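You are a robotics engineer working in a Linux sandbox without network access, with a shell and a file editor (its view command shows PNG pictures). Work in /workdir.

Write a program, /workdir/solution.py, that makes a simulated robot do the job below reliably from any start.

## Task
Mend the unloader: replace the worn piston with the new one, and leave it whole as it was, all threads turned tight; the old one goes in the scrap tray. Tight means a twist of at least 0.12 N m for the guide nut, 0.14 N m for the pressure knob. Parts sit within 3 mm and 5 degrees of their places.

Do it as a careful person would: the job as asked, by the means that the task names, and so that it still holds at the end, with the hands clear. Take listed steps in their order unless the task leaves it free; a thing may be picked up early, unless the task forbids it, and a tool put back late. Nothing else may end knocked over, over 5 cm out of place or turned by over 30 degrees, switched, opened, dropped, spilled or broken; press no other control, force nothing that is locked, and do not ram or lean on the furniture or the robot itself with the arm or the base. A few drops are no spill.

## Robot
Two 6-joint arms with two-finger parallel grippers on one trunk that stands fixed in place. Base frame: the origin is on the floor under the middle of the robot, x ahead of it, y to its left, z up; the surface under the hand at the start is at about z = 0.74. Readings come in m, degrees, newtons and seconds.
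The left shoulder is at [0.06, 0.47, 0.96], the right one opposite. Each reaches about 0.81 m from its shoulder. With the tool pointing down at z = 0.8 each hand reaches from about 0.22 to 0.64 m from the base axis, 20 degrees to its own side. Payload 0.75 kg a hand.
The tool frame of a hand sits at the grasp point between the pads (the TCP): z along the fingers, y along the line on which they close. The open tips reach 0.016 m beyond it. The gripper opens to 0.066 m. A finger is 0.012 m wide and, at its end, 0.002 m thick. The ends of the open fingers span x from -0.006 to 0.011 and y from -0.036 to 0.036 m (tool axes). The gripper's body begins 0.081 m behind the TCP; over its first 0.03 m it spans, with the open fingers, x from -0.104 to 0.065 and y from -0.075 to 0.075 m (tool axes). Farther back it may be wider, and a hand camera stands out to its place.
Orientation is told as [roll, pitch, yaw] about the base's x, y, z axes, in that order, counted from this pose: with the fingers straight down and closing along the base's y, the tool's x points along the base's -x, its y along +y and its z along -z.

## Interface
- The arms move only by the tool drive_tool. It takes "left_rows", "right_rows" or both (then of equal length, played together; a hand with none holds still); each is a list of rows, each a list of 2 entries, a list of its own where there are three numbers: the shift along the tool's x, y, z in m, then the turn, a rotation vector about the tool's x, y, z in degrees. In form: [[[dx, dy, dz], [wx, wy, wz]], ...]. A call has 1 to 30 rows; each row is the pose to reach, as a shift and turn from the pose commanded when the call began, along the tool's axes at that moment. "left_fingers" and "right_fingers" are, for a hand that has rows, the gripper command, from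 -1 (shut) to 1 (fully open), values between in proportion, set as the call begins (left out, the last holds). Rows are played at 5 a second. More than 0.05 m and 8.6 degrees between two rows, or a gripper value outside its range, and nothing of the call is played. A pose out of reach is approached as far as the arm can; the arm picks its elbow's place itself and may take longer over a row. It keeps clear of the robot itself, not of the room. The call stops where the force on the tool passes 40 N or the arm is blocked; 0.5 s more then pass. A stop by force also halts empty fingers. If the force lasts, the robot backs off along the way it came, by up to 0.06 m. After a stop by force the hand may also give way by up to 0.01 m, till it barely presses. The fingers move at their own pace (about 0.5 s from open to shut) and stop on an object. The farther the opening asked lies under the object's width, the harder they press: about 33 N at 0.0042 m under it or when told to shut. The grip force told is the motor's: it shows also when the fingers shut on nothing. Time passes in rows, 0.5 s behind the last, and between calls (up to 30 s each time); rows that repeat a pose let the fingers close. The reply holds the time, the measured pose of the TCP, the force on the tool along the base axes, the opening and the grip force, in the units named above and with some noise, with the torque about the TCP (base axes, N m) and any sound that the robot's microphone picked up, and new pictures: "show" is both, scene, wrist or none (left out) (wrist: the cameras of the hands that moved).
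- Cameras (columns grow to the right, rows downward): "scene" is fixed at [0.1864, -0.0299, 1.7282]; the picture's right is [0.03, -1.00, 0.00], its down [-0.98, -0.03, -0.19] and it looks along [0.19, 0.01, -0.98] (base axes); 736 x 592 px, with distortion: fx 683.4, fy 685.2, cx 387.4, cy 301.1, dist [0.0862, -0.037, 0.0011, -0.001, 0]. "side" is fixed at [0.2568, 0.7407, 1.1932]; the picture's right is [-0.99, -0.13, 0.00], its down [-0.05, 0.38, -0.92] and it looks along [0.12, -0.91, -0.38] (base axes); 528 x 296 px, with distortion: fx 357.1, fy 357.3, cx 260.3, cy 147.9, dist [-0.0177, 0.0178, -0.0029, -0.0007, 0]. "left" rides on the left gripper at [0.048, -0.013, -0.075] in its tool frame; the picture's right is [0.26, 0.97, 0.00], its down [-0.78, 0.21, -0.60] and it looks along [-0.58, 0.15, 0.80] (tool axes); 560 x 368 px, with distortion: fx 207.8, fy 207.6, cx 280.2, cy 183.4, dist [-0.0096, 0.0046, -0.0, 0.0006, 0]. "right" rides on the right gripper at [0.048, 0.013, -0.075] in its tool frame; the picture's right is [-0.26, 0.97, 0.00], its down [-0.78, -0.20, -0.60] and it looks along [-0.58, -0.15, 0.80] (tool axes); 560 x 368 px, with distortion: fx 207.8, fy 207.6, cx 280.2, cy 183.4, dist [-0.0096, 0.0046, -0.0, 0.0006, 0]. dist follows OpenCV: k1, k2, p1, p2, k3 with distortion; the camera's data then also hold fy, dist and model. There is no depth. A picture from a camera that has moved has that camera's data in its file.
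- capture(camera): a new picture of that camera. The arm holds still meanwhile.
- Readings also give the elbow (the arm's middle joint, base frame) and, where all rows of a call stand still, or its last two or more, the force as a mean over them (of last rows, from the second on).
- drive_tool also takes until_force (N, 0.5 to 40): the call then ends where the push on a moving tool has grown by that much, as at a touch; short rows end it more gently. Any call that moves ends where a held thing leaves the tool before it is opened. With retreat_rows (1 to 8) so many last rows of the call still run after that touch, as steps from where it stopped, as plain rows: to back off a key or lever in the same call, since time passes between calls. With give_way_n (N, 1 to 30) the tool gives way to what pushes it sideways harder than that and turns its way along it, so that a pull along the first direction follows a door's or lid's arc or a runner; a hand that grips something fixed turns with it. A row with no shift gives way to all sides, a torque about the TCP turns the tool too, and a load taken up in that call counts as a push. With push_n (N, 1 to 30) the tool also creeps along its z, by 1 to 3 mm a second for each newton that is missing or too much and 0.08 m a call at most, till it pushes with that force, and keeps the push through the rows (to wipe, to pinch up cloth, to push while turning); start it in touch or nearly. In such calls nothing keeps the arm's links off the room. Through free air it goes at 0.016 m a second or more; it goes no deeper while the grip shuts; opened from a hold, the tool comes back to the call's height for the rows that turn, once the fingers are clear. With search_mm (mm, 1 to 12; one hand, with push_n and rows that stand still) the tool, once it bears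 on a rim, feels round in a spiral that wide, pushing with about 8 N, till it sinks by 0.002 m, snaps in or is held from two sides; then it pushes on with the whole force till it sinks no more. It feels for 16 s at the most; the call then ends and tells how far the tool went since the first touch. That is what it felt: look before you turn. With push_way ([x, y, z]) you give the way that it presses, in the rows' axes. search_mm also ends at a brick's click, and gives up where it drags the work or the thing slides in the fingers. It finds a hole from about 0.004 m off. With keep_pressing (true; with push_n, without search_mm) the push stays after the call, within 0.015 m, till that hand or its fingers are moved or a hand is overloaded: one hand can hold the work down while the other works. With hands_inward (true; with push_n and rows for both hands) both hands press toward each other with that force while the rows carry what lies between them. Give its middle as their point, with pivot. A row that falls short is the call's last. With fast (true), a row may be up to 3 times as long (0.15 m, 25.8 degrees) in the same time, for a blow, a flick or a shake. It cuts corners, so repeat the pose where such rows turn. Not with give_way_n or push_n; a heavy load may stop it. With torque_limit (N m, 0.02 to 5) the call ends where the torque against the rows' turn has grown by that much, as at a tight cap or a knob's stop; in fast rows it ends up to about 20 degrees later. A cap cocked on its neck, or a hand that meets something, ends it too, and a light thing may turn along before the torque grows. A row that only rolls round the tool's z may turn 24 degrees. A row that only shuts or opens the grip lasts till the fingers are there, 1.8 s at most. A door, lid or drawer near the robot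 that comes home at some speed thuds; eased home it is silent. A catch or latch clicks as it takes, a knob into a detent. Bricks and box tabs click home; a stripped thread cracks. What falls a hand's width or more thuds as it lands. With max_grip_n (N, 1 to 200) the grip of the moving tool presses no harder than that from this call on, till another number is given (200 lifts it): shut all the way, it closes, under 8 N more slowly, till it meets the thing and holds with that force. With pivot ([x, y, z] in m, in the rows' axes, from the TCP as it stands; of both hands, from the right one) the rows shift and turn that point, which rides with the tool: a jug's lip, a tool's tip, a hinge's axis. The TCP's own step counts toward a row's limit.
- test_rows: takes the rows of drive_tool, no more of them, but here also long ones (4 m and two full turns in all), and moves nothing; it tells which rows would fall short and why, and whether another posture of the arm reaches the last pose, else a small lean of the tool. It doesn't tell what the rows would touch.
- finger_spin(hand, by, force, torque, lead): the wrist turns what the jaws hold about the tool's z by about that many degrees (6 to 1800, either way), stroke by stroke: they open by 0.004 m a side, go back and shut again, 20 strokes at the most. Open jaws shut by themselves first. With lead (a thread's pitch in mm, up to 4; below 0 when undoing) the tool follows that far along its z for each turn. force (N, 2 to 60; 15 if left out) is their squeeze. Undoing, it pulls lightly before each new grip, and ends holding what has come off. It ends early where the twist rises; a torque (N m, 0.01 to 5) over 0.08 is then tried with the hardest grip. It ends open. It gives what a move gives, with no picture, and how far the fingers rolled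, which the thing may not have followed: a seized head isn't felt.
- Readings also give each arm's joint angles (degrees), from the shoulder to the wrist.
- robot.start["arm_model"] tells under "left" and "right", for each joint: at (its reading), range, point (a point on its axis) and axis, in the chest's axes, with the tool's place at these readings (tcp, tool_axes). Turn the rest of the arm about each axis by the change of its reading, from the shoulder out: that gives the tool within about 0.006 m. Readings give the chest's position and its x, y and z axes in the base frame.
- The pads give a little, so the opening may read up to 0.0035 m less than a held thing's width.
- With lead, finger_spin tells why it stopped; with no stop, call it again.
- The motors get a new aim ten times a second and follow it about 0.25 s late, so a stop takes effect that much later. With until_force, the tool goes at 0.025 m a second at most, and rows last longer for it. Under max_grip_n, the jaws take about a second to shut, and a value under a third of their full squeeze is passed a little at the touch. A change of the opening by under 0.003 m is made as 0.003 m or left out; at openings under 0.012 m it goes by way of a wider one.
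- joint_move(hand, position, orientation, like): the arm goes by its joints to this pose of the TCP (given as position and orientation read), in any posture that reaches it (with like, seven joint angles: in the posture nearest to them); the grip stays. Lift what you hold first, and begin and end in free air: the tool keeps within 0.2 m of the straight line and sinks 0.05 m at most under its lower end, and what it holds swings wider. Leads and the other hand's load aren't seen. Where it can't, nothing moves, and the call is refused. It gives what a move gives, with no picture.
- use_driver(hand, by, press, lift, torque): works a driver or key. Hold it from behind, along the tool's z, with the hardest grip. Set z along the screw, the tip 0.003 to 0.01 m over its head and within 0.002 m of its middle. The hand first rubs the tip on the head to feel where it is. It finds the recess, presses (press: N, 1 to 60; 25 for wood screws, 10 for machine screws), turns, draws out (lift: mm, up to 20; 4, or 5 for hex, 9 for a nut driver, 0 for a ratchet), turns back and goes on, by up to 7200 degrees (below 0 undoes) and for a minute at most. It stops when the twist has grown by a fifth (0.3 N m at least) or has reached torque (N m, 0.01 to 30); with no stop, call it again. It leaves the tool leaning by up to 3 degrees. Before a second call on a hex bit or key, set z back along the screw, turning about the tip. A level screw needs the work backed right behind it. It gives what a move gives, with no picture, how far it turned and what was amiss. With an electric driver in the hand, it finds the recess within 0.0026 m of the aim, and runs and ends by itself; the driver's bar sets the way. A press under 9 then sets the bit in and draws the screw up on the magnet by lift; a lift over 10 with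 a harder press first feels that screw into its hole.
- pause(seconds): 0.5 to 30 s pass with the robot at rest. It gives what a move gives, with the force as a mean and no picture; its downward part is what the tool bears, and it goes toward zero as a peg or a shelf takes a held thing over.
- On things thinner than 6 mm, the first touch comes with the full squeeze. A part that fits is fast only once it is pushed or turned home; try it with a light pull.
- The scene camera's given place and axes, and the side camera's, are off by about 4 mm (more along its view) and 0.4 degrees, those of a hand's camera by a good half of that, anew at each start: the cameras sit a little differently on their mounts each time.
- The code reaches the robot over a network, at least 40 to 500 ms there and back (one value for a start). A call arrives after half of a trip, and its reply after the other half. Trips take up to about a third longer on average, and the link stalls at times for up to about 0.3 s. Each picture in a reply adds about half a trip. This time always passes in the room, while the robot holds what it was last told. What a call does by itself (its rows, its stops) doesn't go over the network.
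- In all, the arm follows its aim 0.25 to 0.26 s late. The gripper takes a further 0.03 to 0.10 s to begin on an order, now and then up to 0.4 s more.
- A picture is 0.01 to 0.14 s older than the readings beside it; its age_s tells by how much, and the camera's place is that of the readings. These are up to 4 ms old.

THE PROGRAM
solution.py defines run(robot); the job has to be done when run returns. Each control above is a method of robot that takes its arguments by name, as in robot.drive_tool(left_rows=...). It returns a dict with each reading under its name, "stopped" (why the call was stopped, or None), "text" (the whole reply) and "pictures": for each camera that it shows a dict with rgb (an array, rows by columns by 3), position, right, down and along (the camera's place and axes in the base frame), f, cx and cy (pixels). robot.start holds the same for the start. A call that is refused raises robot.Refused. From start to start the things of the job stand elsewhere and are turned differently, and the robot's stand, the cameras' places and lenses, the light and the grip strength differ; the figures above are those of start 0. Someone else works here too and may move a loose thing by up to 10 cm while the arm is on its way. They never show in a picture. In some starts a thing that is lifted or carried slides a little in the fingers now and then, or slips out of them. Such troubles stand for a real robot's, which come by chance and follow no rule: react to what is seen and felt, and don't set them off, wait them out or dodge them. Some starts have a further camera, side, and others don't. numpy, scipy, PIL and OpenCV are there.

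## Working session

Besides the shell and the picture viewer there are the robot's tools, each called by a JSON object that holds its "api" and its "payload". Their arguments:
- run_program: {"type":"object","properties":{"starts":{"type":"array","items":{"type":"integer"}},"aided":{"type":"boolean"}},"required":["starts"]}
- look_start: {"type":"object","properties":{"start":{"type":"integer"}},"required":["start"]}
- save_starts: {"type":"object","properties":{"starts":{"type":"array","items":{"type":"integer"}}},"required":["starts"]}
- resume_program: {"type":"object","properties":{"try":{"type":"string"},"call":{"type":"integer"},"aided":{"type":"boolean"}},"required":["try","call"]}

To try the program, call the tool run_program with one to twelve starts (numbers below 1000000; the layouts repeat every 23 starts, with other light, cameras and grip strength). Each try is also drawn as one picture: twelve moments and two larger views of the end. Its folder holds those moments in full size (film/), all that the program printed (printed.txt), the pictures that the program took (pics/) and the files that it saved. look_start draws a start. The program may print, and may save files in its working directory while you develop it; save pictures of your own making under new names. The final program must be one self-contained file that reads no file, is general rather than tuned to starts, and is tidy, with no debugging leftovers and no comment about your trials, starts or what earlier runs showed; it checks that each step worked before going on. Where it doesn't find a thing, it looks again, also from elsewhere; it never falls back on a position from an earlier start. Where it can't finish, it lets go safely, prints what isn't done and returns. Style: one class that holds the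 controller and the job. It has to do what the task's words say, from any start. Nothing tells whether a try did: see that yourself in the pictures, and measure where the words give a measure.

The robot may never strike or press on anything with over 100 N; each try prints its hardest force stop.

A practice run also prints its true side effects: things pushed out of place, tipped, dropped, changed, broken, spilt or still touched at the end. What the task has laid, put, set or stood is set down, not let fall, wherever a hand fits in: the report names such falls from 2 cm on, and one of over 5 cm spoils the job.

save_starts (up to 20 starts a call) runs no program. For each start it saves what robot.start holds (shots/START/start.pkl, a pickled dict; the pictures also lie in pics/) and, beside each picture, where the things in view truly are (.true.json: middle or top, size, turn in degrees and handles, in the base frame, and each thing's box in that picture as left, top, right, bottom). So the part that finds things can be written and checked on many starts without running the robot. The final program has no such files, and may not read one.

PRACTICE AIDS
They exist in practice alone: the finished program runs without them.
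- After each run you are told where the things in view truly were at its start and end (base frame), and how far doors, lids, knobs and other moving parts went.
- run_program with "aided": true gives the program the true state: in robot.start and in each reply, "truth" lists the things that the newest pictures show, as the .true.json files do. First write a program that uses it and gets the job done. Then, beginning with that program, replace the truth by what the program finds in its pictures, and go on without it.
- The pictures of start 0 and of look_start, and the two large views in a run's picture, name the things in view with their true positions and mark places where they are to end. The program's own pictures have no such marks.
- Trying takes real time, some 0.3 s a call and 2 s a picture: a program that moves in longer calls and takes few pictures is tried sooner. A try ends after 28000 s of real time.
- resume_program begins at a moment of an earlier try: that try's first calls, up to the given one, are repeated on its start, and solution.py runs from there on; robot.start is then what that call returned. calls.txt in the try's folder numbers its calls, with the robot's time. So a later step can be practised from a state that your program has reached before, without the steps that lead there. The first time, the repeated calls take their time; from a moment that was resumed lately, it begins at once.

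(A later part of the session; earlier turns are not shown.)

{"api": "run_program", "payload": {"starts": [3000,3001,3002,3003,3004,3005,3006,3007,3008,3009,3010,3011], "aided": false}}

```text
start 3000: the program ran to its end; ended at 608 s after 311 calls; force stops 0; side effects: none; picture: runs/063_start3000/film.png
truly, at the start (base frame, m): new piston middle [0.493, -0.006, 0.772], turned -130.0 degrees; pressure knob middle [0.49, 0.13, 0.825], turned -90.0 degrees; scrap tray top [0.359, 0.293, 0.744], turned -93.0 degrees; piston collar middle [0.43, -0.035, 0.747], turned -90.0 degrees; brush strip middle [0.46, -0.212, 0.758], turned 0.0 degrees; brush strip middle [0.46, -0.262, 0.758], turned 0.0 degrees; brush strip middle [0.46, -0.312, 0.758], turned 0.0 degrees; scrap tray middle [0.359, 0.293, 0.753], turned -93.0 degrees; brush strip middle [0.46, -0.362, 0.758], turned 0.0 degrees
truly, at the end (base frame, m): new piston middle [0.49, 0.13, 0.812], turned -123.0 degrees; valve spring middle [0.491, 0.129, 0.835], turned -96.0 degrees; guide nut middle [0.49, 0.13, 0.811], turned 52.0 degrees; pressure knob middle [0.49, 0.13, 0.825], turned 108.0 degrees; worn piston middle [0.361, 0.293, 0.776], turned -82.0 degrees; scrap tray top [0.359, 0.293, 0.744], turned -93.0 degrees; scrap tray middle [0.359, 0.293, 0.753], turned -93.0 degrees; brush strip middle [0.46, -0.362, 0.758], turned 0.0 degrees; brush strip middle [0.46, -0.312, 0.758], turned 0.0 degrees; brush strip middle [0.46, -0.262, 0.758], turned 0.0 degrees; brush strip middle [0.46, -0.212, 0.758], turned 0.0 degrees
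The unloader is mended.

start 3001: the program ran to its end; ended at 567 s after 327 calls; force stops 0; side effects: none; picture: runs/063_start3001/film.png
truly, at the start (base frame, m): new piston middle [0.289, -0.037, 0.772], turned -178.0 degrees; pressure knob middle [0.44, -0.07, 0.825], turned -90.0 degrees; scrap tray top [0.382, 0.118, 0.744], turned -95.0 degrees; scrap tray middle [0.382, 0.118, 0.753], turned -95.0 degrees; piston collar middle [0.38, -0.235, 0.747], turned -90.0 degrees; brush strip middle [0.41, -0.412, 0.758], turned 0.0 degrees; leaflet middle [0.701, 0.005, 0.873], turned -92.0 degrees; brush strip middle [0.41, -0.462, 0.758], turned 0.0 degrees
truly, at the end (base frame, m): new piston middle [0.44, -0.07, 0.812], turned 168.0 degrees; pressure knob middle [0.44, -0.07, 0.825], turned 116.0 degrees; worn piston middle [0.374, 0.104, 0.776], turned -75.0 degrees; scrap tray top [0.382, 0.118, 0.744], turned -95.0 degrees; brush strip middle [0.41, -0.412, 0.758], turned 0.0 degrees; brush strip middle [0.41, -0.462, 0.758], turned 0.0 degrees; brush strip middle [0.41, -0.512, 0.758], turned 0.0 degrees; brush strip middle [0.41, -0.562, 0.758], turned 0.0 degrees; piston collar middle [0.38, -0.235, 0.747], turned -90.0 degrees; scrap tray middle [0.382, 0.118, 0.753], turned -95.0 degrees
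The unloader is mended.

start 3002: the program ran to its end; ended at 560 s after 330 calls; force stops 0; side effects: none; picture: runs/063_start3002/film.png
truly, at the start (base frame, m): new piston middle [0.309, -0.031, 0.772], turned -116.0 degrees; pressure knob middle [0.44, 0.03, 0.825], turned -90.0 degrees; scrap tray top [0.392, 0.221, 0.744], turned -121.0 degrees; piston collar middle [0.38, -0.135, 0.747], turned -90.0 degrees; scrap tray middle [0.392, 0.221, 0.753], turned -121.0 degrees; brush strip middle [0.41, -0.312, 0.758], turned 0.0 degrees; brush strip middle [0.41, -0.362, 0.758], turned 0.0 degrees; brush strip middle [0.41, -0.412, 0.758], turned 0.0 degrees; leaflet middle [0.72, -0.096, 0.873], turned -85.0 degrees; brush strip middle [0.41, -0.462, 0.758], turned 0.0 degrees
truly, at the end (base frame, m): new piston middle [0.44, 0.03, 0.812], turned -100.0 degrees; guide nut middle [0.44, 0.03, 0.811], turned 40.0 degrees; pressure knob middle [0.44, 0.03, 0.825], turned 87.0 degrees; worn piston middle [0.394, 0.223, 0.776], turned -77.0 degrees; scrap tray top [0.392, 0.221, 0.744], turned -121.0 degrees; brush strip middle [0.41, -0.412, 0.758], turned 0.0 degrees; brush strip middle [0.41, -0.462, 0.758], turned 0.0 degrees; brush strip middle [0.41, -0.362, 0.758], turned 0.0 degrees; brush strip middle [0.41, -0.312, 0.758], turned 0.0 degrees; scrap tray middle [0.392, 0.221, 0.753], turned -121.0 degrees; piston collar middle [0.38, -0.135, 0.747], turned -90.0 degrees
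The unloader is mended.

start 3003: the program ran to its end; ended at 668 s after 356 calls; force stops 0; side effects: none; picture: runs/063_start3003/film.png
truly, at the start (base frame, m): new piston middle [0.462, -0.115, 0.772], turned 54.0 degrees; pressure knob middle [0.44, 0.03, 0.825], turned -90.0 degrees; scrap tray top [0.373, 0.205, 0.744], turned -74.0 degrees; piston collar middle [0.38, -0.135, 0.747], turned -90.0 degrees; scrap tray middle [0.373, 0.205, 0.753], turned -74.0 degrees; brush strip middle [0.41, -0.312, 0.758], turned 0.0 degrees; leaflet middle [0.644, -0.078, 0.873], turned -84.0 degrees; brush strip middle [0.41, -0.362, 0.758], turned 0.0 degrees; brush strip middle [0.41, -0.412, 0.758], turned 0.0 degrees; brush strip middle [0.41, -0.462, 0.758], turned 0.0 degrees
truly, at the end (base frame, m): new piston middle [0.44, 0.03, 0.812], turned 77.0 degrees; valve spring middle [0.439, 0.03, 0.835], turned -93.0 degrees; guide nut middle [0.44, 0.03, 0.811], turned 39.0 degrees; pressure knob middle [0.44, 0.03, 0.825], turned 123.0 degrees; worn piston middle [0.37, 0.205, 0.776], turned -81.0 degrees; scrap tray top [0.373, 0.205, 0.744], turned -74.0 degrees; brush strip middle [0.41, -0.412, 0.758], turned 0.0 degrees; brush strip middle [0.41, -0.462, 0.758], turned 0.0 degrees; brush strip middle [0.41, -0.362, 0.758], turned 0.0 degrees; brush strip middle [0.41, -0.312, 0.758], turned 0.0 degrees; scrap tray middle [0.373, 0.205, 0.753], turned -74.0 degrees; piston collar middle [0.38, -0.135, 0.747], turned -90.0 degrees
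The unloader is mended.

start 3004: the program ran to its end; ended at 561 s after 304 calls; force stops 0; side effects: none; picture: runs/063_start3004/film.png
truly, at the start (base frame, m): new piston middle [0.284, -0.103, 0.772], turned 59.0 degrees; pressure knob middle [0.44, 0.08, 0.825], turned -90.0 degrees; scrap tray top [0.414, 0.28, 0.744], turned -88.0 degrees; piston collar middle [0.38, -0.085, 0.747], turned -90.0 degrees; scrap tray middle [0.414, 0.28, 0.753], turned -88.0 degrees; brush strip middle [0.41, -0.262, 0.758], turned 0.0 degrees; brush strip middle [0.41, -0.312, 0.758], turned 0.0 degrees; leaflet middle [0.659, 0.008, 0.873], turned -106.0 degrees; brush strip middle [0.41, -0.362, 0.758], turned 0.0 degrees; brush strip middle [0.41, -0.412, 0.758], turned 0.0 degrees
truly, at the end (base frame, m): new piston middle [0.44, 0.08, 0.812], turned 81.0 degrees; valve spring middle [0.439, 0.08, 0.835], turned -90.0 degrees; guide nut middle [0.44, 0.08, 0.811], turned 26.0 degrees; pressure knob middle [0.44, 0.08, 0.825], turned 115.0 degrees; worn piston middle [0.411, 0.281, 0.776], turned -73.0 degrees; scrap tray top [0.414, 0.28, 0.744], turned -88.0 degrees; brush strip middle [0.41, -0.412, 0.758], turned 0.0 degrees; brush strip middle [0.41, -0.362, 0.758], turned 0.0 degrees; brush strip middle [0.41, -0.312, 0.758], turned 0.0 degrees; brush strip middle [0.41, -0.262, 0.758], turned 0.0 degrees; scrap tray middle [0.414, 0.28, 0.753], turned -88.0 degrees
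The unloader is mended.

start 3005: the program ran to its end; ended at 577 s after 337 calls; force stops 0; side effects: none; picture: runs/063_start3005/film.png
truly, at the start (base frame, m): new piston middle [0.306, 0.003, 0.772], turned 133.0 degrees; pressure knob middle [0.44, 0.03, 0.825], turned -90.0 degrees; scrap tray top [0.387, 0.199, 0.744], turned -93.0 degrees; scrap tray middle [0.387, 0.199, 0.753], turned -93.0 degrees; piston collar middle [0.38, -0.135, 0.747], turned -90.0 degrees; brush strip middle [0.41, -0.312, 0.758], turned 0.0 degrees; brush strip middle [0.41, -0.362, 0.758], turned 0.0 degrees; leaflet middle [0.702, 0.039, 0.873], turned -74.0 degrees; brush strip middle [0.41, -0.412, 0.758], turned 0.0 degrees; brush strip middle [0.41, -0.462, 0.758], turned 0.0 degrees
truly, at the end (base frame, m): new piston middle [0.44, 0.03, 0.812], turned 146.0 degrees; valve spring middle [0.441, 0.031, 0.835], turned -91.0 degrees; guide nut middle [0.44, 0.03, 0.811], turned 18.0 degrees; pressure knob middle [0.44, 0.03, 0.825], turned 114.0 degrees; worn piston middle [0.388, 0.199, 0.776], turned -80.0 degrees; scrap tray top [0.387, 0.199, 0.744], turned -93.0 degrees; brush strip middle [0.41, -0.412, 0.758], turned 0.0 degrees; brush strip middle [0.41, -0.462, 0.758], turned 0.0 degrees; brush strip middle [0.41, -0.362, 0.758], turned 0.0 degrees; brush strip middle [0.41, -0.312, 0.758], turned 0.0 degrees; scrap tray middle [0.387, 0.199, 0.753], turned -93.0 degrees; piston collar middle [0.38, -0.135, 0.747], turned -90.0 degrees
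The unloader is mended.

start 3006: the program ran to its end; ended at 736 s after 354 calls; force stops 0; side effects: none; picture: runs/063_start3006/film.png
truly, at the start (base frame, m): new piston middle [0.431, 0.056, 0.772], turned -154.0 degrees; pressure knob middle [0.44, 0.13, 0.825], turned -90.0 degrees; scrap tray top [0.359, 0.281, 0.744], turned -68.0 degrees; piston collar middle [0.38, -0.035, 0.747], turned -90.0 degrees; brush strip middle [0.41, -0.212, 0.758], turned 0.0 degrees; scrap tray middle [0.359, 0.281, 0.753], turned -68.0 degrees; brush strip middle [0.41, -0.262, 0.758], turned 0.0 degrees; brush strip middle [0.41, -0.312, 0.758], turned 0.0 degrees; brush strip middle [0.41, -0.362, 0.758], turned 0.0 degrees; leaflet middle [0.7, 0.215, 0.873], turned -91.0 degrees
truly, at the end (base frame, m): new piston middle [0.44, 0.13, 0.812], turned -143.0 degrees; valve spring middle [0.44, 0.13, 0.835], turned -87.0 degrees; guide nut middle [0.44, 0.13, 0.811], turned 48.0 degrees; pressure knob middle [0.44, 0.13, 0.825], turned 110.0 degrees; worn piston middle [0.359, 0.282, 0.776], turned -81.0 degrees; scrap tray top [0.359, 0.281, 0.744], turned -68.0 degrees; brush strip middle [0.41, -0.362, 0.758], turned 0.0 degrees; brush strip middle [0.41, -0.312, 0.758], turned 0.0 degrees; scrap tray middle [0.359, 0.281, 0.753], turned -68.0 degrees; brush strip middle [0.41, -0.262, 0.758], turned 0.0 degrees; brush strip middle [0.41, -0.212, 0.758], turned 0.0 degrees
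The unloader is mended.

start 3007: the program ran to its end; ended at 650 s after 307 calls; force stops 0; side effects: none; picture: runs/063_start3007/film.png
truly, at the start (base frame, m): new piston middle [0.429, -0.144, 0.772], turned 11.0 degrees; pressure knob middle [0.44, -0.07, 0.825], turned -90.0 degrees; scrap tray top [0.391, 0.135, 0.744], turned -87.0 degrees; piston collar middle [0.38, -0.235, 0.747], turned -90.0 degrees; scrap tray middle [0.391, 0.135, 0.753], turned -87.0 degrees; brush strip middle [0.41, -0.412, 0.758], turned 0.0 degrees; brush strip middle [0.41, -0.462, 0.758], turned 0.0 degrees
truly, at the end (base frame, m): new piston middle [0.44, -0.07, 0.812], turned 16.0 degrees; pressure knob middle [0.44, -0.07, 0.825], turned 105.0 degrees; worn piston middle [0.36, 0.096, 0.776], turned -73.0 degrees; scrap tray top [0.391, 0.135, 0.744], turned -87.0 degrees; brush strip middle [0.41, -0.412, 0.758], turned 0.0 degrees; brush strip middle [0.41, -0.462, 0.758], turned 0.0 degrees; brush strip middle [0.41, -0.512, 0.758], turned 0.0 degrees; brush strip middle [0.41, -0.562, 0.758], turned 0.0 degrees; piston collar middle [0.38, -0.235, 0.747], turned -90.0 degrees; scrap tray middle [0.391, 0.135, 0.753], turned -87.0 degrees
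The unloader is mended.

start 3008: the program ran to its end; ended at 576 s after 335 calls; force stops 0; side effects: none; picture: runs/063_start3008/film.png
truly, at the start (base frame, m): new piston middle [0.454, 0.001, 0.772], turned 120.0 degrees; pressure knob middle [0.44, 0.08, 0.825], turned -90.0 degrees; scrap tray top [0.422, 0.298, 0.744], turned -72.0 degrees; piston collar middle [0.38, -0.085, 0.747], turned -90.0 degrees; scrap tray middle [0.422, 0.298, 0.753], turned -72.0 degrees; brush strip middle [0.41, -0.262, 0.758], turned 0.0 degrees; leaflet middle [0.615, -0.023, 0.873], turned -90.0 degrees; brush strip middle [0.41, -0.312, 0.758], turned 0.0 degrees
truly, at the end (base frame, m): valve spring middle [0.44, 0.08, 0.835], turned -90.0 degrees; guide nut middle [0.44, 0.08, 0.811], turned 44.0 degrees; pressure knob middle [0.44, 0.08, 0.825], turned 41.0 degrees; worn piston middle [0.425, 0.299, 0.776], turned -69.0 degrees; scrap tray top [0.422, 0.298, 0.744], turned -72.0 degrees; brush strip middle [0.41, -0.412, 0.758], turned 0.0 degrees; brush strip middle [0.41, -0.362, 0.758], turned 0.0 degrees; brush strip middle [0.41, -0.312, 0.758], turned 0.0 degrees; brush strip middle [0.41, -0.262, 0.758], turned 0.0 degrees; scrap tray middle [0.422, 0.298, 0.753], turned -72.0 degrees
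Trouble: the fingers came off the guide nut.
The unloader is mended.

start 3009: the program ran to its end; ended at 586 s after 336 calls; force stops 0; side effects: none; picture: runs/063_start3009/film.png
truly, at the start (base frame, m): new piston middle [0.481, -0.195, 0.772], turned -149.0 degrees; pressure knob middle [0.49, -0.07, 0.825], turned -90.0 degrees; scrap tray top [0.474, 0.121, 0.744], turned -81.0 degrees; scrap tray middle [0.474, 0.121, 0.753], turned -81.0 degrees; piston collar middle [0.43, -0.235, 0.747], turned -90.0 degrees; brush strip middle [0.46, -0.412, 0.758], turned 0.0 degrees; leaflet middle [0.711, -0.065, 0.873], turned -82.0 degrees; brush strip middle [0.46, -0.462, 0.758], turned 0.0 degrees
truly, at the end (base frame, m): new piston middle [0.49, -0.07, 0.812], turned -140.0 degrees; pressure knob middle [0.49, -0.07, 0.825], turned 117.0 degrees; worn piston middle [0.454, 0.089, 0.776], turned -77.0 degrees; scrap tray top [0.474, 0.121, 0.744], turned -81.0 degrees; brush strip middle [0.46, -0.412, 0.758], turned 0.0 degrees; brush strip middle [0.46, -0.462, 0.758], turned 0.0 degrees; brush strip middle [0.46, -0.512, 0.758], turned 0.0 degrees; brush strip middle [0.46, -0.562, 0.758], turned 0.0 degrees; piston collar middle [0.43, -0.235, 0.747], turned -90.0 degrees
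The unloader is mended.

start 3010: the program ran to its end; ended at 717 s after 377 calls; force stops 0; side effects: none; picture: runs/063_start3010/film.png
truly, at the start (base frame, m): new piston middle [0.425, -0.181, 0.772], turned 72.0 degrees; pressure knob middle [0.49, 0.08, 0.825], turned -90.0 degrees; scrap tray top [0.356, 0.181, 0.744], turned -111.0 degrees; scrap tray middle [0.356, 0.181, 0.753], turned -111.0 degrees; piston collar middle [0.43, -0.085, 0.747], turned -90.0 degrees; brush strip middle [0.46, -0.262, 0.758], turned 0.0 degrees; brush strip middle [0.46, -0.312, 0.758], turned 0.0 degrees; brush strip middle [0.46, -0.362, 0.758], turned 0.0 degrees; brush strip middle [0.46, -0.412, 0.758], turned 0.0 degrees; leaflet middle [0.754, -0.014, 0.873], turned -72.0 degrees
truly, at the end (base frame, m): new piston middle [0.49, 0.08, 0.812], turned 116.0 degrees; valve spring middle [0.491, 0.08, 0.835], turned -87.0 degrees; guide nut middle [0.49, 0.08, 0.811], turned 48.0 degrees; pressure knob middle [0.49, 0.08, 0.825], turned 103.0 degrees; worn piston middle [0.359, 0.181, 0.776], turned -92.0 degrees; scrap tray top [0.357, 0.181, 0.744], turned -111.0 degrees; brush strip middle [0.46, -0.412, 0.758], turned 0.0 degrees; brush strip middle [0.46, -0.362, 0.758], turned 0.0 degrees; brush strip middle [0.46, -0.312, 0.758], turned 0.0 degrees; brush strip middle [0.46, -0.262, 0.758], turned 0.0 degrees; scrap tray middle [0.357, 0.181, 0.753], turned -111.0 degrees
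The unloader is mended.

start 3011: the program ran to its end; ended at 604 s after 310 calls; force stops 0; side effects: none; picture: runs/063_start3011/film.png
truly, at the start (base frame, m): new piston middle [0.357, 0.105, 0.772], turned -93.0 degrees; pressure knob middle [0.49, 0.08, 0.825], turned -90.0 degrees; scrap tray top [0.438, 0.274, 0.744], turned -91.0 degrees; piston collar middle [0.43, -0.085, 0.747], turned -90.0 degrees; scrap tray middle [0.438, 0.274, 0.753], turned -91.0 degrees; brush strip middle [0.46, -0.262, 0.758], turned 0.0 degrees; brush strip middle [0.46, -0.312, 0.758], turned 0.0 degrees; brush strip middle [0.46, -0.362, 0.758], turned 0.0 degrees; leaflet middle [0.739, 0.038, 0.873], turned -76.0 degrees
truly, at the end (base frame, m): new piston middle [0.49, 0.08, 0.812], turned -83.0 degrees; valve spring middle [0.49, 0.08, 0.835], turned -89.0 degrees; guide nut middle [0.49, 0.08, 0.811], turned 46.0 degrees; pressure knob middle [0.49, 0.08, 0.825], turned 43.0 degrees; worn piston middle [0.437, 0.275, 0.776], turned -76.0 degrees; scrap tray top [0.438, 0.274, 0.744], turned -91.0 degrees; brush strip middle [0.46, -0.412, 0.758], turned 0.0 degrees; brush strip middle [0.46, -0.362, 0.758], turned 0.0 degrees; brush strip middle [0.46, -0.312, 0.758], turned 0.0 degrees; scrap tray middle [0.438, 0.274, 0.753], turned -91.0 degrees; brush strip middle [0.46, -0.262, 0.758], turned 0.0 degrees
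The unloader is mended.
```

```bash
cd /workdir && sed -n 860,1240p solution.py
```

```text
        if part.run and part.turned > 0:
            self.unscrew(part, part.turned + 100 * DEG)
        self.bring(part, "table")

    def fit_part(self, part):
        """A part that does not take its thread is looked at again, on the suspicion that it is upside down."""
        for _ in range(4):
            if not part.turned:
                self.bring(part, "valve")
            if not part.run or self.screw_on(part) and part.turned > 0.7 * part.run:
                return
            print(f"The {part.name} did not run down its thread; it comes off again.")
            self.take_off(part)
            part.pose = resting(part, part.pose[:3, :3] @ DOWN, part.pose[:3, 3])
        raise RuntimeError(f"the {part.name} does not take its thread")

    def inspect(self):
        self.survey()
        if not self.tray_is_filled():
            self.worn.place = "lost"
            self.bring(self.worn, "tray")
            self.park()

    def recover(self):
        """Frees the hand, maps the table anew and finds what has been lost."""
        if self.held:
            self.lift()
            self.bring(self.held, "table")
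        elif self.now[self.hand + "_grip_force"] > 3 and self.opening() > 4 * MM:
            self.set_fingers(self.opening() + SPARE)
        self.survey()
        for part in self.parts:
            if part.place == "lost":
                self.search(part)

    def let_go(self):
        """Sets down what is held and takes the hand away."""
        try:
            if self.held:
                self.bring(self.held, "table")
            self.set_fingers(0.066)
            self.park()
        except Exception as reason:
            print(f"The hand is not clear: {reason}.")

    # ------------------------------------------------------------ threads

    def unscrew(self, part, angle):
        self.approach_thread(part)
        while angle > 0:
            self.regrip(part, WRIST)
            turned = -self.roll(-WRIST - self.angles()[5])
            self.follow_thread(part, -turned)
            angle -= max(turned, 60 * DEG)
        self.unwind(part)

    def screw_on(self, part):
        """Runs the part down its thread. Returns whether it ended tight."""
        self.approach_thread(part)
        tight = False
        for _ in range(int(part.run / (1.7 * WRIST)) + 4):
            self.regrip(part, -WRIST)
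            self.follow_thread(part, self.roll(WRIST - self.angles()[5], torque_limit=0.08))
            tight = bool(self.now["stopped"]) and self.tighten(part)
            if tight:
                break
        self.unwind(part)
        return tight

    def tighten(self, part):
        if self.angles()[5] > WRIST - 45 * DEG:
            self.regrip(part, 0)
        self.set_fingers(0, 200)
        for _ in range(16):
            self.roll(2.5 * DEG)
            if self.twist() > TIGHT:
                self.send([self.arm.aim] * 3)
                if self.twist() > TIGHT - 0.04:
                    return True
        return False

    def twist(self):
        return self.now[self.hand + "_wrist_torque"][2]

    def approach_thread(self, part):
        self.use(self.worker)
        yaw = bearing(self.arm, self.valve[:3, 3])
        yaw += wrapped(heading(part.pose) - yaw, 60 * DEG) * part.flats
        self.travel(grasp_pose(part, yaw), part.width + SPARE)

    def follow_thread(self, part, turned):
        part.turned = np.clip(part.turned + turned, 0, part.run)
        z = part.loose - (part.loose - part.seat) * part.turned / part.run
        part.pose = upright(self.valve[:3, 3] + UP * z, heading(self.pose()))
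        if norm(gap(part.pose, self.pose() @ frame(UP * PAD))[:2]) > 6 * MM:
            raise LookupError(f"the fingers came off the {part.name}")

    def unwind(self, part, wrist=0.0):
        """Lets the part go and rolls the wrist to about that angle, from flat to flat."""
        self.set_fingers(part.width + SPARE)
        way = wrist - self.angles()[5]
        self.roll(np.trunc(way / (60 * DEG) + 0.08 * np.sign(way)) * 60 * DEG if part.flats else way)

    def regrip(self, part, wrist):
        self.unwind(part, wrist)
        for _ in range(5):
            self.settle(grasp_pose(part, heading(self.pose())), 0.9 * MM)
            self.set_fingers(0, 20)
            excess = self.opening() - part.width
            if abs(excess) < 2.2 * MM:
                return
            self.set_fingers(part.width + SPARE)
            if 0 < excess < 4.8 * MM:
                self.roll(-np.sign(self.angles()[5]) * 20 * DEG)
            else:
                part.pose[2, 3] += np.sign(excess) * 3 * MM
        raise RuntimeError(f"the fingers get no proper grip on the {part.name}")

    # ------------------------------------------------------------ carrying

    def bring(self, part, place):
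        """Takes the part to the valve, the tray or a free spot on the table, in as many moves as it needs."""
        sights = 0
        for _ in range(32):
            if part.place == "lost":
                self.search(part)
            if part.place == "tray":
                return
            target = "table" if self.held and place == "valve" else place
            move = self.plan(part, target, LEEWAYS[:2])
            if move is None and not self.held and self.make_room(middle(part, part.pose), part):
                continue
            move = move or self.plan(part, target, LEEWAYS[2:])
            if move is None and part.place == "table" and not part.missed:
                part.place, part.missed = "lost", 1
                raise LookupError(f"the {part.name} seems to be out of reach")
            if move is None:
                break
            self.use(move.hand)
            if part.place == "table" and sights < (1 if self.is_over(move.grasp) else 2):
                self.travel(self.hover(part, move), move.opening)
                self.locate(part)
                sights += 1
                continue
            if not self.held:
                self.pick(part, move)
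                if self.has_slid():
                    continue
            self.put(part, move)
            sights = 0
            if not standing(part.pose):
                self.shun(middle(part, part.pose), 0.06)
            elif part.place == place:
                return
        raise RuntimeError(f"there is no way to bring the {part.name} to the {place}")

    def make_room(self, spot, part):
        """Moves another part away from spot, if one is near. Returns whether it did."""
        self.shun(spot, 0.13)
        others = [other for other in self.parts if other.place == "table" and other is not part]
        for other in sorted(others, key=lambda other: norm(other.pose[:3, 3] - spot)):
            if norm(other.pose[:3, 3] - spot) < 0.09 and self.plan(other, "table", LEEWAYS[:2]):
                self.bring(other, "table")
                return True
        return False

    def shun(self, spot, radius):
        """From now on, parts are set down within radius of spot only for want of a better place."""
        self.shunned = np.maximum(self.shunned, 0.15 * (1 - distances(spot) / radius))

    def hover(self, part, move):
        top = carry(part.pose, part.corners)[:, 2].max()
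        return self.cleared(at_height(move.grasp, max(top + 0.03, move.grasp[2, 3] + 0.02)), move.opening)

    def cleared(self, pose, opening):
        """The pose, raised as far as the hand needs to be clear of all things."""
        return shifted(pose, UP * max(0.012 - room(pose, hand_points(opening), self.heights()), 0))

    def is_over(self, grasp):
        return norm(gap(grasp, self.pose())[:2]) < 9 * MM and grasp[:3, 2] @ self.pose()[:3, 2] > 0.97

    def nearest_hand(self, point):
        return min(HANDS, key=lambda hand: norm(self.arms[hand].points[1] - point))

    def plan(self, part, place, leeways):
        """The next move, if there is one: a hand, its grasp, and the place, pose and lean in which it leaves the
        part. It goes to the table where the part has to be stood up first or passed on to the other hand."""
        hands = [self.hand] if self.held else sorted(HANDS, key=lambda hand: hand != self.worker)
        taker = self.nearest_hand(self.tray[:3, 3]) if place == "tray" else self.worker
        leeways = [Record(**vars(one), heights=self.heights(part, one.share, one.beside)) for one in leeways]
        for leeway, target, tipping, hand in product(leeways, dict.fromkeys((place, "table")), (True, False), hands):
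            if hand != self.worker and "valve" in (target, part.place):
                continue
            if target == "valve" and not standing(part.pose) or target == "tray" and tipping:
                continue
            for move in [self.taken] if self.held else self.grasps(hand, part, tipping, leeway):
                if target == "valve" and move.lean > LEANS[2]:
                    continue
                for spot in self.spots(part, target, hand, move.lean, taker):
                    pose = self.release(part, move, spot, leeway)
                    if pose is not None:
                        return Record(**{**vars(move), "place": target, "pose": pose})
        return None

    def grasps(self, hand, part, tipping, leeway):
        """The ways in which the hand can take the part, each with the lean at which it is to let go."""
        for way in tipping_ways(part, self.arms[hand]) if tipping else keeping_ways(part, self.arms[hand]):
            opening = min(way.girth + leeway.spare, 0.066)
            tools = (off_table(grasp_pose(part, yaw, way.lean, way.cant, way.level), opening) for yaw in way.yaws)
            grasp = next((tool for tool in tools if self.can_stand(hand, tool, opening, leeway)), None)
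            if grasp is not None:
                yield Record(hand=hand, grasp=grasp, hold=gripped(grasp, part.pose), lean=way.later, opening=opening,
                             girth=way.girth)

    def release(self, part, move, spot, leeway):
        """A pose in which the move can leave the part on spot, or None. A part that is neither standing nor being
        tipped is left so that it can be tipped up."""
        hold = self.hold if self.held else move.hold
        for turn in TURNS:
            tool = pointing(spot, bearing(self.arms[move.hand], spot) + turn, move.lean)
            pose = resting(part, (tool @ hold)[:3, :3], spot)
            if not self.can_stand(move.hand, off_table(pose @ inv(hold), move.opening), move.opening, leeway):
                continue
            left = (Record(**{**vars(part), "pose": upright(spot - UP * 2 * MM, error * DEG) @ frame(-spot) @ pose})
                    for error in (0, -8, 8))
            if (standing(pose) or move.lean not in LEANS or spot[2] > TABLE
                    or all(any(self.grasps(move.hand, one, True, leeway)) for one in left)):
                return pose
        return None

    def can_stand(self, hand, tool, opening, leeway):
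        """Whether the hand gets down to the pose tool without meeting anything, the robot's trunk included.
        A grasp that has failed on the table is not tried again."""
        if any(norm(way[:3]) < 0.012 and norm(way[3:]) < 8 * DEG for way in (gap(tool, one) for one in self.failed)):
            return False
        points = hand_points(opening)
        tips = points[:, 2] > -10 * MM
        return (carry(tool, points)[:, 0].min() > 0.155 and carry(tool, -UP * 0.17)[0] > TRUNK
                and room(tool, points[~tips], leeway.heights) > leeway.over
                and room(tool, points[tips], leeway.heights) > -3 * MM
                and reaches(self.arms[hand], tool) and reaches(self.arms[hand], at_height(tool, HOVER)))

    def spots(self, part, place, hand, lean, taker):
        """Spots for the part, best first. On the table the hand taker has to reach them, too."""
        if place == "valve":
            return [self.valve[:3, 3] + UP * part.loose]
        if place == "tray":
            within = np.abs(carry(inv(self.tray), GRID)[..., :2])
            score, allowed = -norm(within, axis=2), (within < [0.038, 0.053]).all(2)
        else:
            clear = depth(self.bare & (relief(self.things(part)) == 0)) - part.radius
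            away = distances(self.valve[:3, 3])
            score = np.minimum(clear, 0.05) - 0.15 * away - 0.1 * (0.38 - GRID[..., 0]).clip(0) - self.shunned
            allowed = (clear > 0.015) & (away > 0.095) & (away < 0.26) & (GRID[..., 0] > 0.24)
            allowed &= self.within_reach(taker, LEANS[1])
        allowed &= self.within_reach(hand, lean if lean in LEANS else 0.0)
        floor = UP * TRAY_FLOOR * (place == "tray")
        return [spot + floor for spot in peaks(np.where(allowed, score, -1), -1, 24, 0.025)]

    def within_reach(self, hand, lean):
        arm = self.arms[hand]
        if lean not in arm.ranges:
            yaw = bearing(arm, self.valve[:3, 3])
            poses = {radius: at_height(pointing(arm.points[1] + spin(UP * yaw)[:, 0] * radius, yaw, lean), HOVER)
                     for radius in np.arange(0.72, 0.4, -0.01)}
            arm.ranges[lean] = next((radius for radius, pose in poses.items() if reaches(arm, pose)), 0)
        return distances(arm.points[1]) < arm.ranges[lean] - 3 * MM

    def pick(self, part, move):
        if norm(gap(move.grasp, self.pose())[:2]) > (move.opening - move.girth) / 4:
            self.travel(self.hover(part, move), move.opening)
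        self.travel(move.grasp, move.opening)
        self.settle(move.grasp, 0.8 * MM)
        self.shut_on(part, move, part.squeeze)
        tool, fitted = self.pose(), part.place == "valve"
        self.held, self.taken, self.hold, self.grip = part, move, gripped(tool, part.pose), self.opening()
        part.place, self.dangle = "hand", 0.0
        if not fitted:
            self.check_hold(resting=True)
        elif part.run and not self.comes_free(tool):
            self.held, part.place, part.turned = None, "valve", 100 * DEG
            self.set_fingers(move.opening)
            raise LookupError(f"the {part.name} is still on its thread")
        move.hold = self.hold
        self.lift(tool)

    def comes_free(self, tool):
        """Whether the held part follows a light pull upwards from the pose tool."""
        for pull in (8, 15):
            self.move(shifted(tool, UP * pull * MM), free=False)
            if self.pose()[2, 3] > tool[2, 3] + 3.5 * MM:
                return True
        self.move(tool, free=False)
        return False

    def shut_on(self, part, move, squeeze):
        """Shuts the fingers and checks their opening. On the valve, too wide means that they are too low."""
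        self.set_fingers(0, squeeze)
        excess = self.opening() - move.girth
        if -6 * MM < excess < 2.5 * MM:
            return
        self.set_fingers(move.opening)
        self.failed += [move.grasp] * (part.place == "table")
        if excess > 0 and part.place == "valve":
            part.pose = shifted(part.pose, UP * 3 * MM)
        else:
            part.place = "lost"
        raise LookupError(f"the fingers did not shut on the {part.name}")

    def lift(self, tool=None):
        """Raises the held part straight up, till it is seen to be clear of what is under it."""
        part, tool = self.held, self.pose() if tool is None else tool
        floor = self.stack_top() if self.over_valve(tool @ self.hold) else TABLE + 0.022
        for attempt in range(4):
            lowest = carry(self.pose() @ self.hold, part.corners)[:, 2].min() - self.dangle
            if lowest < floor + 3 * MM:
                self.move(at_height(tool, self.pose()[2, 3] + floor + 8 * MM - lowest), 0.007, free=False)
            elif attempt:
                return
            self.check_hold()

    def over_valve(self, pose):
        return norm(gap(self.valve, pose)[:2]) < 0.025

    def put(self, part, move):
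        """Leaves the held part as planned. One that won't go on the valve stays in the hand, clear of it."""
        if move.place != "valve":
            self.set_down(part, move.pose, move.place)
        elif not self.insert(part, move.pose):
            print(f"The {part.name} has to be taken anew.")
            return self.lift()
        part.pose, part.place, part.turned, part.missed, self.held = move.pose, move.place, 0.0, 0, None
        self.set_fingers(move.opening)
        if move.place == "valve":
            self.shut_on(part, move, 15)
            self.set_fingers(move.opening)

    def set_down(self, part, pose, place):
        self.travel(shifted(pose @ inv(self.hold), UP * (0.045 + self.dangle)))
        self.check_hold()
        if place == "tray":
            self.check_tray(pose[:3, 3])
        tool = pose @ inv(self.hold)
        self.move(shifted(tool, UP * (10 * MM + self.dangle)), 0.015)
        if self.sink(tool) > 12 * MM + self.dangle:
            self.shun(pose[:3, 3], 0.06)
            raise LookupError(f"something is in the way of the {part.name}")
        pose[:2, 3] = (self.pose() @ self.hold)[:2, 3]

    def insert(self, part, pose):
        """Brings the part beside the valve, over it, and down into its place; where it meets a rim, it tries next
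        to it. Returns whether the part went in. It gives up as soon as the part has slid in the fingers."""
        height = self.stack_top() - pose[2, 3]
        aside = gap(self.pose() @ self.hold, pose)[:3] * (1 - UP)
        for offset in (aside * min(1, (part.radius + 0.03) / (norm(aside) + MM)), 0):
            self.travel(shifted(pose @ inv(self.hold), offset + UP * (height + 12 * MM + self.dangle)))
            self.check_hold()
            if self.has_slid():
                return False
        height += self.dangle
        for probe in PROBES:
            tool = shifted(pose @ inv(self.hold), probe)
            self.settle(shifted(tool, UP * (height + 6 * MM)), 0.6 * MM)
            height = self.sink(tool)
            if height < 5 * MM:
                return True
            self.move(shifted(tool, UP * (height + 6 * MM)))
            self.check_hold()
            if self.has_slid():
                break
        return False

    def has_slid(self):
        change = gap(self.hold, self.taken.hold)
        return norm(change[:3]) > 6 * MM or norm(change[3:]) > 6 * DEG

    def sink(self, tool):
        """Goes down to tool and a little farther, or till the part bears on something. Returns the height left."""
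        height = self.pose()[2, 3] - tool[2, 3]
        for _ in range(12):
            before, aim = height, max(height - 11 * MM, -5 * MM)
```

```bash
cd /workdir && sed -n 1240,1610p solution.py
```

```text
            before, aim = height, max(height - 11 * MM, -5 * MM)
            self.move(shifted(tool, UP * aim), 0.006, free=False)
            height = self.pose()[2, 3] - tool[2, 3]
            if height < 1.5 * MM or before - height < 0.3 * (before - aim):
                break
        return height

    def stack_top(self):
        shapes = placed(VALVE, self.valve) + self.fitted_parts()
        return max(s.corners[:, 2].max() for s in shapes)

    # ------------------------------------------------------------ seeing

    def look(self, camera=None, without=None):
        """A new view; by default from the hand in use. Given a part, it knows what other things may hide it."""
        view = make_view(self.robot.capture(camera=camera or self.hand)["pictures"][camera or self.hand])
        if camera is None:
            view.angles = solve(self.arm, view.pose @ inv(self.arm.mount), self.angles(), chain)[0]
            view.pose, view.tool = camera_pose(self.arm, view.angles), true_chain(self.arm, view.angles)[0]
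            view.cover = placed(finger_solids(self.opening(), "finger", 1.2, 50), inv(view.pose) @ view.tool)
        if without:
            view.cover += placed(self.things(without), inv(view.pose), False)
        return view

    def fitted_parts(self):
        return [s for part in self.parts if part.place == "valve"
                for s in placed(part.shape, part.pose, part is self.knob)]

    def part_solids(self, without=None):
        return [s for part in self.parts if part.place not in ("lost", "hand") and part is not without
                for s in placed(part.shape, part.pose)]

    def things(self, without=None):
        """The solids of all known things that are not in the hand."""
        if self.valve is None:
            return []
        return placed(VALVE, self.valve) + placed(TRAY, self.tray) + self.part_solids(without)

    def heights(self, without=None, share=1.0, beside=4 * MM):
        """A map of what the hand has to clear. As long as a part is lost, it may be on top of the valve."""
        ground, things = np.where(self.ground > 0.05, self.ground, self.ground * share), self.things(without)
        if self.valve is not None and any(part.place == "lost" for part in self.parts):
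            things += placed(KNOB, self.valve @ frame(UP * self.knob.loose))
        return cv2.dilate(np.maximum(ground, relief(things)), disc(beside))

    def survey(self):
        """Takes the hand away and maps the table: with the scene camera, and with the hands' if that won't do."""
        self.park()
        self.scene = self.look("scene")
        if self.valve is None:
            valve, self.tray = self.sought(find_valve, "unloader"), self.sought(find_tray, "scrap tray")
            self.valve, self.first, self.worker = valve, self.scene, self.nearest_hand(valve[:3, 3])
            for part in self.parts:
                part.pose = valve @ frame(UP * part.seat)
        else:
            self.tray = self.sought(find_tray, "scrap tray")
        self.overviews = []
        self.map_table()
        dazzled = glare_map(self.scene)[distances(self.valve[:3, 3]) < 0.2].mean() > 0.3
        if dazzled or any(part.missed for part in self.parts):
            self.overviews = [self.overview(hand, *way) for hand in HANDS for way in OVERVIEWS]
            self.park()
            self.map_table()

    def overview(self, hand, turn, back, height, lean):
        """A view of the table from high over the hand's side of it."""
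        self.use(hand)
        turn *= np.sign(self.arm.points[1][1])
        self.travel(self.vantage(self.valve[:3, 3], turn * DEG, back * MM, height * MM, lean * DEG), 0.066)
        view = self.look()
        view.cover = placed(finger_solids(self.opening(), "finger", 5, 70), inv(view.pose) @ view.tool)
        return view

    def map_table(self):
        """Tells bare table from unexplained things. Overviews fill in where the scene picture is washed out."""
        edges, self.marks = edge_map(self.scene), np.zeros(CELLS, bool)
        if self.overviews:
            sights = [in_sight(view, self.things()) for view in self.overviews]
            self.marks = np.any([sight & edge_map(view) for sight, view in zip(sights, self.overviews)], 0)
            edges |= glare_map(self.scene) & (self.marks | ~np.any(sights, 0))
        self.bare = bare_table(edges, self.valve)
        self.strange = ~self.bare & ~grown(hidden(self.scene, self.things()), 5 * MM)
        bulky = grown(depth(self.strange) > 5 * MM, 6 * MM) & self.strange
        self.ground = np.clip(1.5 * depth(bulky), 0.04, 0.27).astype(np.float32) * bulky

    def sought(self, finder, name):
        """What finder makes of the scene picture, or else of a new one, or of another camera's."""
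        found = finder(self.scene)
        for camera in ("scene", "side", *HANDS):
            if found is None and camera in self.robot.start["pictures"]:
                found = finder(self.look(camera))
        if found is None:
            raise RuntimeError(f"the {name} is not to be seen")
        return found

    def search(self, part):
        """Finds a part: by the scene picture, or back on the valve, or all round where it was last."""
        if part is self.worn and self.tray_is_filled():
            part.place, part.pose = "tray", self.tray
            return
        spots = self.likely_spots(part)
        if any(self.examine(part, spot) for spot in spots):
            return
        part.missed += 1
        if self.over_valve(part.pose) and self.knob.place != "valve" and part.missed % 2:
            part.place, part.pose = "valve", upright(self.valve[:3, 3] + UP * part.loose, heading(part.pose))
            return
        if part.missed < 2 or spots and self.make_room(spots[0], part):
            raise LookupError(f"the {part.name} may have been hidden")
        around = [np.r_[part.pose[:2, 3], TABLE] + spin(UP * 2 * np.pi * k / count) @ [radius, 0, 0]
                  for radius, count in ((0, 1), (0.06, 6), (0.12, 12)) for k in range(count)]
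        if not any(self.examine(part, spot) for spot in around if read_map(grown(self.bare, 0.03), spot)):
            raise (LookupError if part.missed < 3 else RuntimeError)(f"the {part.name} is not to be found")

    def likely_spots(self, part):
        """Where the latest survey suggests that the part is, best first."""
        known = self.part_solids() + placed(KNOB, self.valve @ frame(UP * self.knob.seat))
        spots = fresh_spots(self.scene, self.first, part, known)
        if part is self.new:
            likely = piston_spots(self.scene, self.strange)
            spots = likely[:1] + spots + likely[1:]
        return lone_spots(self.marks, self.bare, part.pose[:3, 3]) + spots

    def in_tray(self, points):
        return (np.abs(carry(inv(self.tray), points)[..., :2]) < [0.055, 0.07]).all(-1)

    def tray_is_filled(self):
        inside = self.in_tray(GRID)
        yellow, light, rust = (overhead(self.scene, self.scene.tones[one], 0.01) for one in ("brass", "light", "rust"))
        dull = (yellow < 0.42 * np.median(yellow[inside])) | (light < 0.45 * np.median(light[inside]))
        return bool(regions(inside & dull & (rust > 0), 5e-5))

    def examine(self, part, spot):
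        """Whether the hand's camera finds the part, in whatever attitude, near spot."""
        self.use(self.worker if read_map(self.within_reach(self.worker, LEANS[3]), spot) else self.nearest_hand(spot))
        floors = np.unique(relief(self.things(part))[distances(spot) < 0.025].round(3))
        groups = [poses for floor in floors[floors < 0.01] for poses in attitudes(part, spot + UP * floor)]
        for turn, back in ((0, 35), (50, 0)) if groups else ():
            self.travel(self.cleared(self.vantage(spot, turn * DEG, back * MM, 100 * MM, 0), 0.066), 0.066)
            pose = recognise(self.look(without=part), part, groups, 0.036)
            if pose is not None and read_map(relief(self.things(part)), middle(part, pose)) < 0.01:
                part.pose = pose
                part.place = "tray" if part is self.worn and self.in_tray(middle(part, pose)) else "table"
                self.unmap(part)
                return True
        return False

    def unmap(self, part):
        """Takes the part out of the map of unexplained things."""
        solids = placed(part.shape, part.pose)
        covered = grown(np.any([hidden(view, solids) for view in [self.scene] + self.overviews], 0), 8 * MM)
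        for region in regions(self.strange):
            if (region & covered).sum() > 0.4 * region.sum():
                covered |= region
        self.ground *= ~covered

    def locate(self, part):
        """Finds the part under the hand, where it was left, or else from a little higher."""
        spot = middle(part, part.pose) - UP * rise(part, part.pose)
        pose = recognise(self.look(without=part), part, attitudes(part, spot), 0.015, expected=True)
        if pose is not None:
            part.pose = pose
        elif not self.examine(part, np.r_[spot[:2], TABLE]):
            part.place = "lost"
            raise LookupError(f"the {part.name} is not where it was")

    def check_hold(self, resting=False):
        """Measures how the part sits in the fingers. If it can't be made out, it is taken to dangle from them."""
        part, view = self.held, self.look(without=self.held)
        pose = view.tool @ self.hold
        if resting:
            found = fit(view, looks(part, pose), pose, [1.5 * MM, 0.7 * MM, 0.3 * MM, 1e-5, 1e-5, 1e-5])
        else:
            found = fit_held(view, part, pose)
        if found.share > 0.45 and found.count > 15:
            self.hold, self.dangle = inv(view.tool) @ found.pose, 0.0
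        elif not resting:
            self.dangle = min(part.height - part.pad + PAD, 0.035)

    def check_tray(self, foot):
        view = self.look()
        points = carry(inv(view.pose), GRID[distances(foot) < 0.018] + UP * TRAY_FLOOR)
        cover = view.cover + placed(self.held.shape, inv(view.pose) @ view.tool @ self.hold)
        pixels = project(view, points[first_hit(cover, points) < 0])
        yellow = map_coordinates(view.tones["brass"], pixels.T[::-1], order=1, mode="nearest") > 0.2
        if len(yellow) > 10 and yellow.mean() < 0.8:
            raise LookupError("the tray is not where it was")

    def find_fingers(self, view):
        """Learns from the open fingers how the camera sits on the hand. The clearest view counts."""
        found = fit_fingers(Record(**{**vars(view), "pose": self.arm.mount, "cover": []}), self.opening())
        if self.arm.fingers is None or found.share > self.arm.fingers.share:
            self.arm.fingers = Record(error=-found.x, weight=whitener(found, 0.3 * MM, 0.2 * DEG), share=found.share)

    def calibrate(self):
        """Views the valve from several sides, till the arm's model foretells where it shows."""
        for turn, back, height, lean in VANTAGES:
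            self.travel(self.vantage(self.valve[:3, 3], turn * DEG, back * MM, height * MM, lean * DEG), 0.066)
            miss = self.sight_valve()
            if len(self.arm.sightings) >= 5 and miss < 1.8 * MM:
                return
        if len(self.arm.sightings) < 4:
            raise RuntimeError(f"the {self.hand} camera does not make out the unloader")

    def vantage(self, point, turn, back, height, lean):
        """A pose that faces point; where that is too far, it leans out more and then stays back."""
        ahead = bearing(self.arm, point)
        way, across = spin(UP * ahead)[:, :2].T
        wanted = pointing(point + UP * height - spin(UP * turn) @ way * back, ahead + turn, lean)
        wanted[0, 3] += max(0, TRUNK + 0.02 - carry(wanted, -UP * 0.17)[0])
        for step in range(40):
            extra = min(step * 5 * DEG, 30 * DEG - lean)
            pose = shifted(wanted, np.r_[-way * max(step - 6, 0) * 0.01, -across * extra])
            if reaches(self.arm, shifted(pose, way * 0.01)):
                break
        return pose

    def sight_valve(self):
        """Adds a view of the valve to the arm's calibration. Returns by how much the model had missed it."""
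        view, shape = self.look(), VALVE + placed(self.fitted_parts(), inv(self.valve))
        if self.arm.fingers.share < 0.9:
            self.find_fingers(view)
        grid = np.linspace(-1, 1, 41) * (0.08 if self.arm.sightings else 0.2)
        pans = np.array([frame(axes=spin([a, b, 0])) for a in grid for b in grid])
        found = max((fit(view, shape, guess, [0.02] * 3 + [0.1] * 3)
                     for guess in best_guesses(view, shape, [self.valve], pans, 2)), key=lambda f: f.count)
        if found.count < 80 or found.share < 0.6:
            return np.inf
        self.arm.sightings.append((view.angles, inv(view.pose) @ found.pose, whitener(found, 0.3 * MM, 0.15 * DEG)))
        recalibrate(self.arm, self.valve)
        return norm(gap(found.pose, self.valve)[:3])

    # ------------------------------------------------------------ moving the hand that is in use

    @property
    def arm(self):
        return self.arms[self.hand]

    def use(self, hand):
        if hand != self.hand:
            self.park()
            self.hand = hand
        if not self.arm.sightings:
            self.calibrate()

    def park(self):
        goal = pointing([0.28, np.sign(self.arm.points[1][1]) * 0.42, 1.05], 0)
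        if norm(gap(goal, self.pose())[:3]) > 0.04:
            self.travel(goal)

    def opening(self):
        return self.now[self.hand + "_opening"]

    def reading(self):
        axes = Rotation.from_euler("xyz", self.now[self.hand + "_orientation"], degrees=True).as_matrix()
        return frame(self.now[self.hand + "_position"], axes @ DOWN)

    def angles(self):
        """The joint angles, made finer with the help of the pose that is read."""
        told = np.radians(self.now[self.hand + "_joint angles"])[JOINTS] * self.arm.signs
        pose, slope = chain(self.arm, told)
        weight = np.r_[[1 / (0.1 * MM)] * 3, [1 / (0.05 * DEG)] * 3]
        rows = np.r_[slope * weight[:, None], np.eye(6) / (0.06 * DEG)]
        return told + np.linalg.lstsq(rows, np.r_[gap(self.reading(), pose) * weight, np.zeros(6)], rcond=None)[0]

    def pose(self):
        return true_chain(self.arm, self.angles())[0]

    def travel(self, goal, opening=None):
        """Goes to goal over the top of whatever is in between."""
        start = self.pose()
        if norm(gap(goal, start)[:2]) < 0.012 and norm(gap(goal, start)[3:]) < 15 * DEG:
            return self.move(goal, 0.02, opening=opening)
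        points, heights = hand_points(max(opening or 0, self.opening())), self.heights()
        if self.held:
            points = np.r_[points, carry(self.hold, self.held.corners - UP * self.dangle)]
        path = self.route(start, goal, 0.01)
        along = np.array([norm(gap(pose, start)[:2]) for pose in path])
        least = np.array([pose[2, 3] + 0.012 - room(pose, points, np.maximum(heights, 0.064)) for pose in path])
        raised = []
        for pose in self.route(start, goal, 0.026):
            apart = np.abs(along - norm(gap(pose, start)[:2]))
            raised.append(at_height(pose, max(pose[2, 3], (least - (apart - 0.04).clip(0)).max())))
        if raised[0][2, 3] > start[2, 3] + 6 * MM:
            self.move(raised[0], 0.02)
        self.play(raised[1:], opening=opening)
        if raised[-1][2, 3] > goal[2, 3] + 3 * MM:
            if norm(gap(goal, self.pose())[:2]) > 3 * MM:
                self.move(raised[-1])
            self.move(goal, 0.02)

    def route(self, start, goal, pace):
        """The straight way. Where the tool or the wrist has to turn far, it turns as when the joints run evenly."""
        angles, way = self.angles(), gap(goal, start)
        run = solve(self.arm, goal, self.arm.zero)[0] - angles
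        if norm(way[3:]) < 45 * DEG and abs(run[5]) < np.pi:
            return [start] + line(start, goal, pace)
        count = int(max(norm(way[:3]) / pace, np.abs(run).max() / (7 * DEG))) + 1
        return [frame(start[:3, 3] + way[:3] * part, true_chain(self.arm, angles + run * part)[0][:3, :3])
                for part in np.r_[0, np.arange(0.5, count) / count]] + [goal]

    def settle(self, goal, within):
        for _ in range(6):
            miss = gap(goal, self.pose())
            if norm(miss[:2]) < within and abs(miss[2]) < 1.6 * MM and norm(miss[3:]) < 0.7 * DEG:
                return
            self.move(goal)

    def move(self, goal, pace=0.03, free=True, opening=None):
        self.play(line(self.pose(), goal, pace), free, opening)

    def play(self, poses, free=True, opening=None):
        """Leads the joints through poses, aiming ahead of each by its friction. In free air the miss that
        is left at the end corrects the record of where the motors aim."""
        arm, before = self.arm, self.angles()
        angles, slack, aims = before, arm.aim - before, [arm.aim]
        for pose in poses:
            target = solve(arm, pose, angles)[0]
            low, high = friction_band(arm, target)
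            share = np.clip((target - angles) / (0.15 * DEG), -1, 1)
            slack = np.clip(slack, low, high)
            slack += np.abs(share) * (np.where(share > 0, high, low) - slack)
            angles = target
            aims += even_steps(arm, aims[-1], angles + slack)
        aims = aims[1:] + [aims[-1]] * 2 + [angles]
        for call in np.array_split(aims, (len(aims) + 29) // 30):
            self.send(call, opening)
            if self.now["stopped"]:
                raise LookupError(f"the hand was stopped ({self.now['stopped']})")
        arm.doubt += (np.abs(angles - before)[1:5].max() / (10 * DEG)) ** 2 + 0.05
        if free:
            gain = arm.doubt / (arm.doubt + 1)
            arm.aim += gain * (self.angles() - angles)
            arm.doubt *= 1 - gain

    def set_fingers(self, opening, squeeze=200):
        self.send([self.arm.aim], opening, max_grip_n=squeeze)

    def roll(self, angle, **options):
        """Turns the last joint alone. Returns how far it went."""
        count, before = int(np.ceil(abs(angle) / (23.9 * DEG))), self.angles()[5]
        if count:
            rows = [[[0, 0, 0], [0, 0, angle / DEG * (k + 1) / count]] for k in range(count)]
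            self.drive(rows, self.arm.aim + np.eye(6)[5] * angle, **options)
        return self.angles()[5] - before

    def send(self, aims, opening=None, **options):
        origin = inv(chain(self.arm, self.arm.aim)[0])
        steps = [gap(origin @ chain(self.arm, aim)[0], np.eye(4)) for aim in aims]
        if opening is not None:
            options[self.hand + "_fingers"] = float(np.clip(opening / 0.033 - 1, -1, 1))
        self.drive([[step[:3].tolist(), np.degrees(step[3:]).tolist()] for step in steps], aims[-1], **options)

    def drive(self, rows, aim, **options):
        self.now = self.robot.drive_tool(**{self.hand + "_rows": rows}, **options)
        self.arm.aim = aim.copy()
        if self.now["stopped"]:
            self.arm.aim, self.arm.doubt = self.angles(), 1.0
        if self.held and self.opening() < self.grip - 4.5 * MM:
            part, self.held = self.held, None
            part.place, part.pose = "lost", self.pose() @ self.hold
            raise LookupError(f"the {part.name} slipped out of the fingers")


def run(robot):
    Mender(robot).mend()
```

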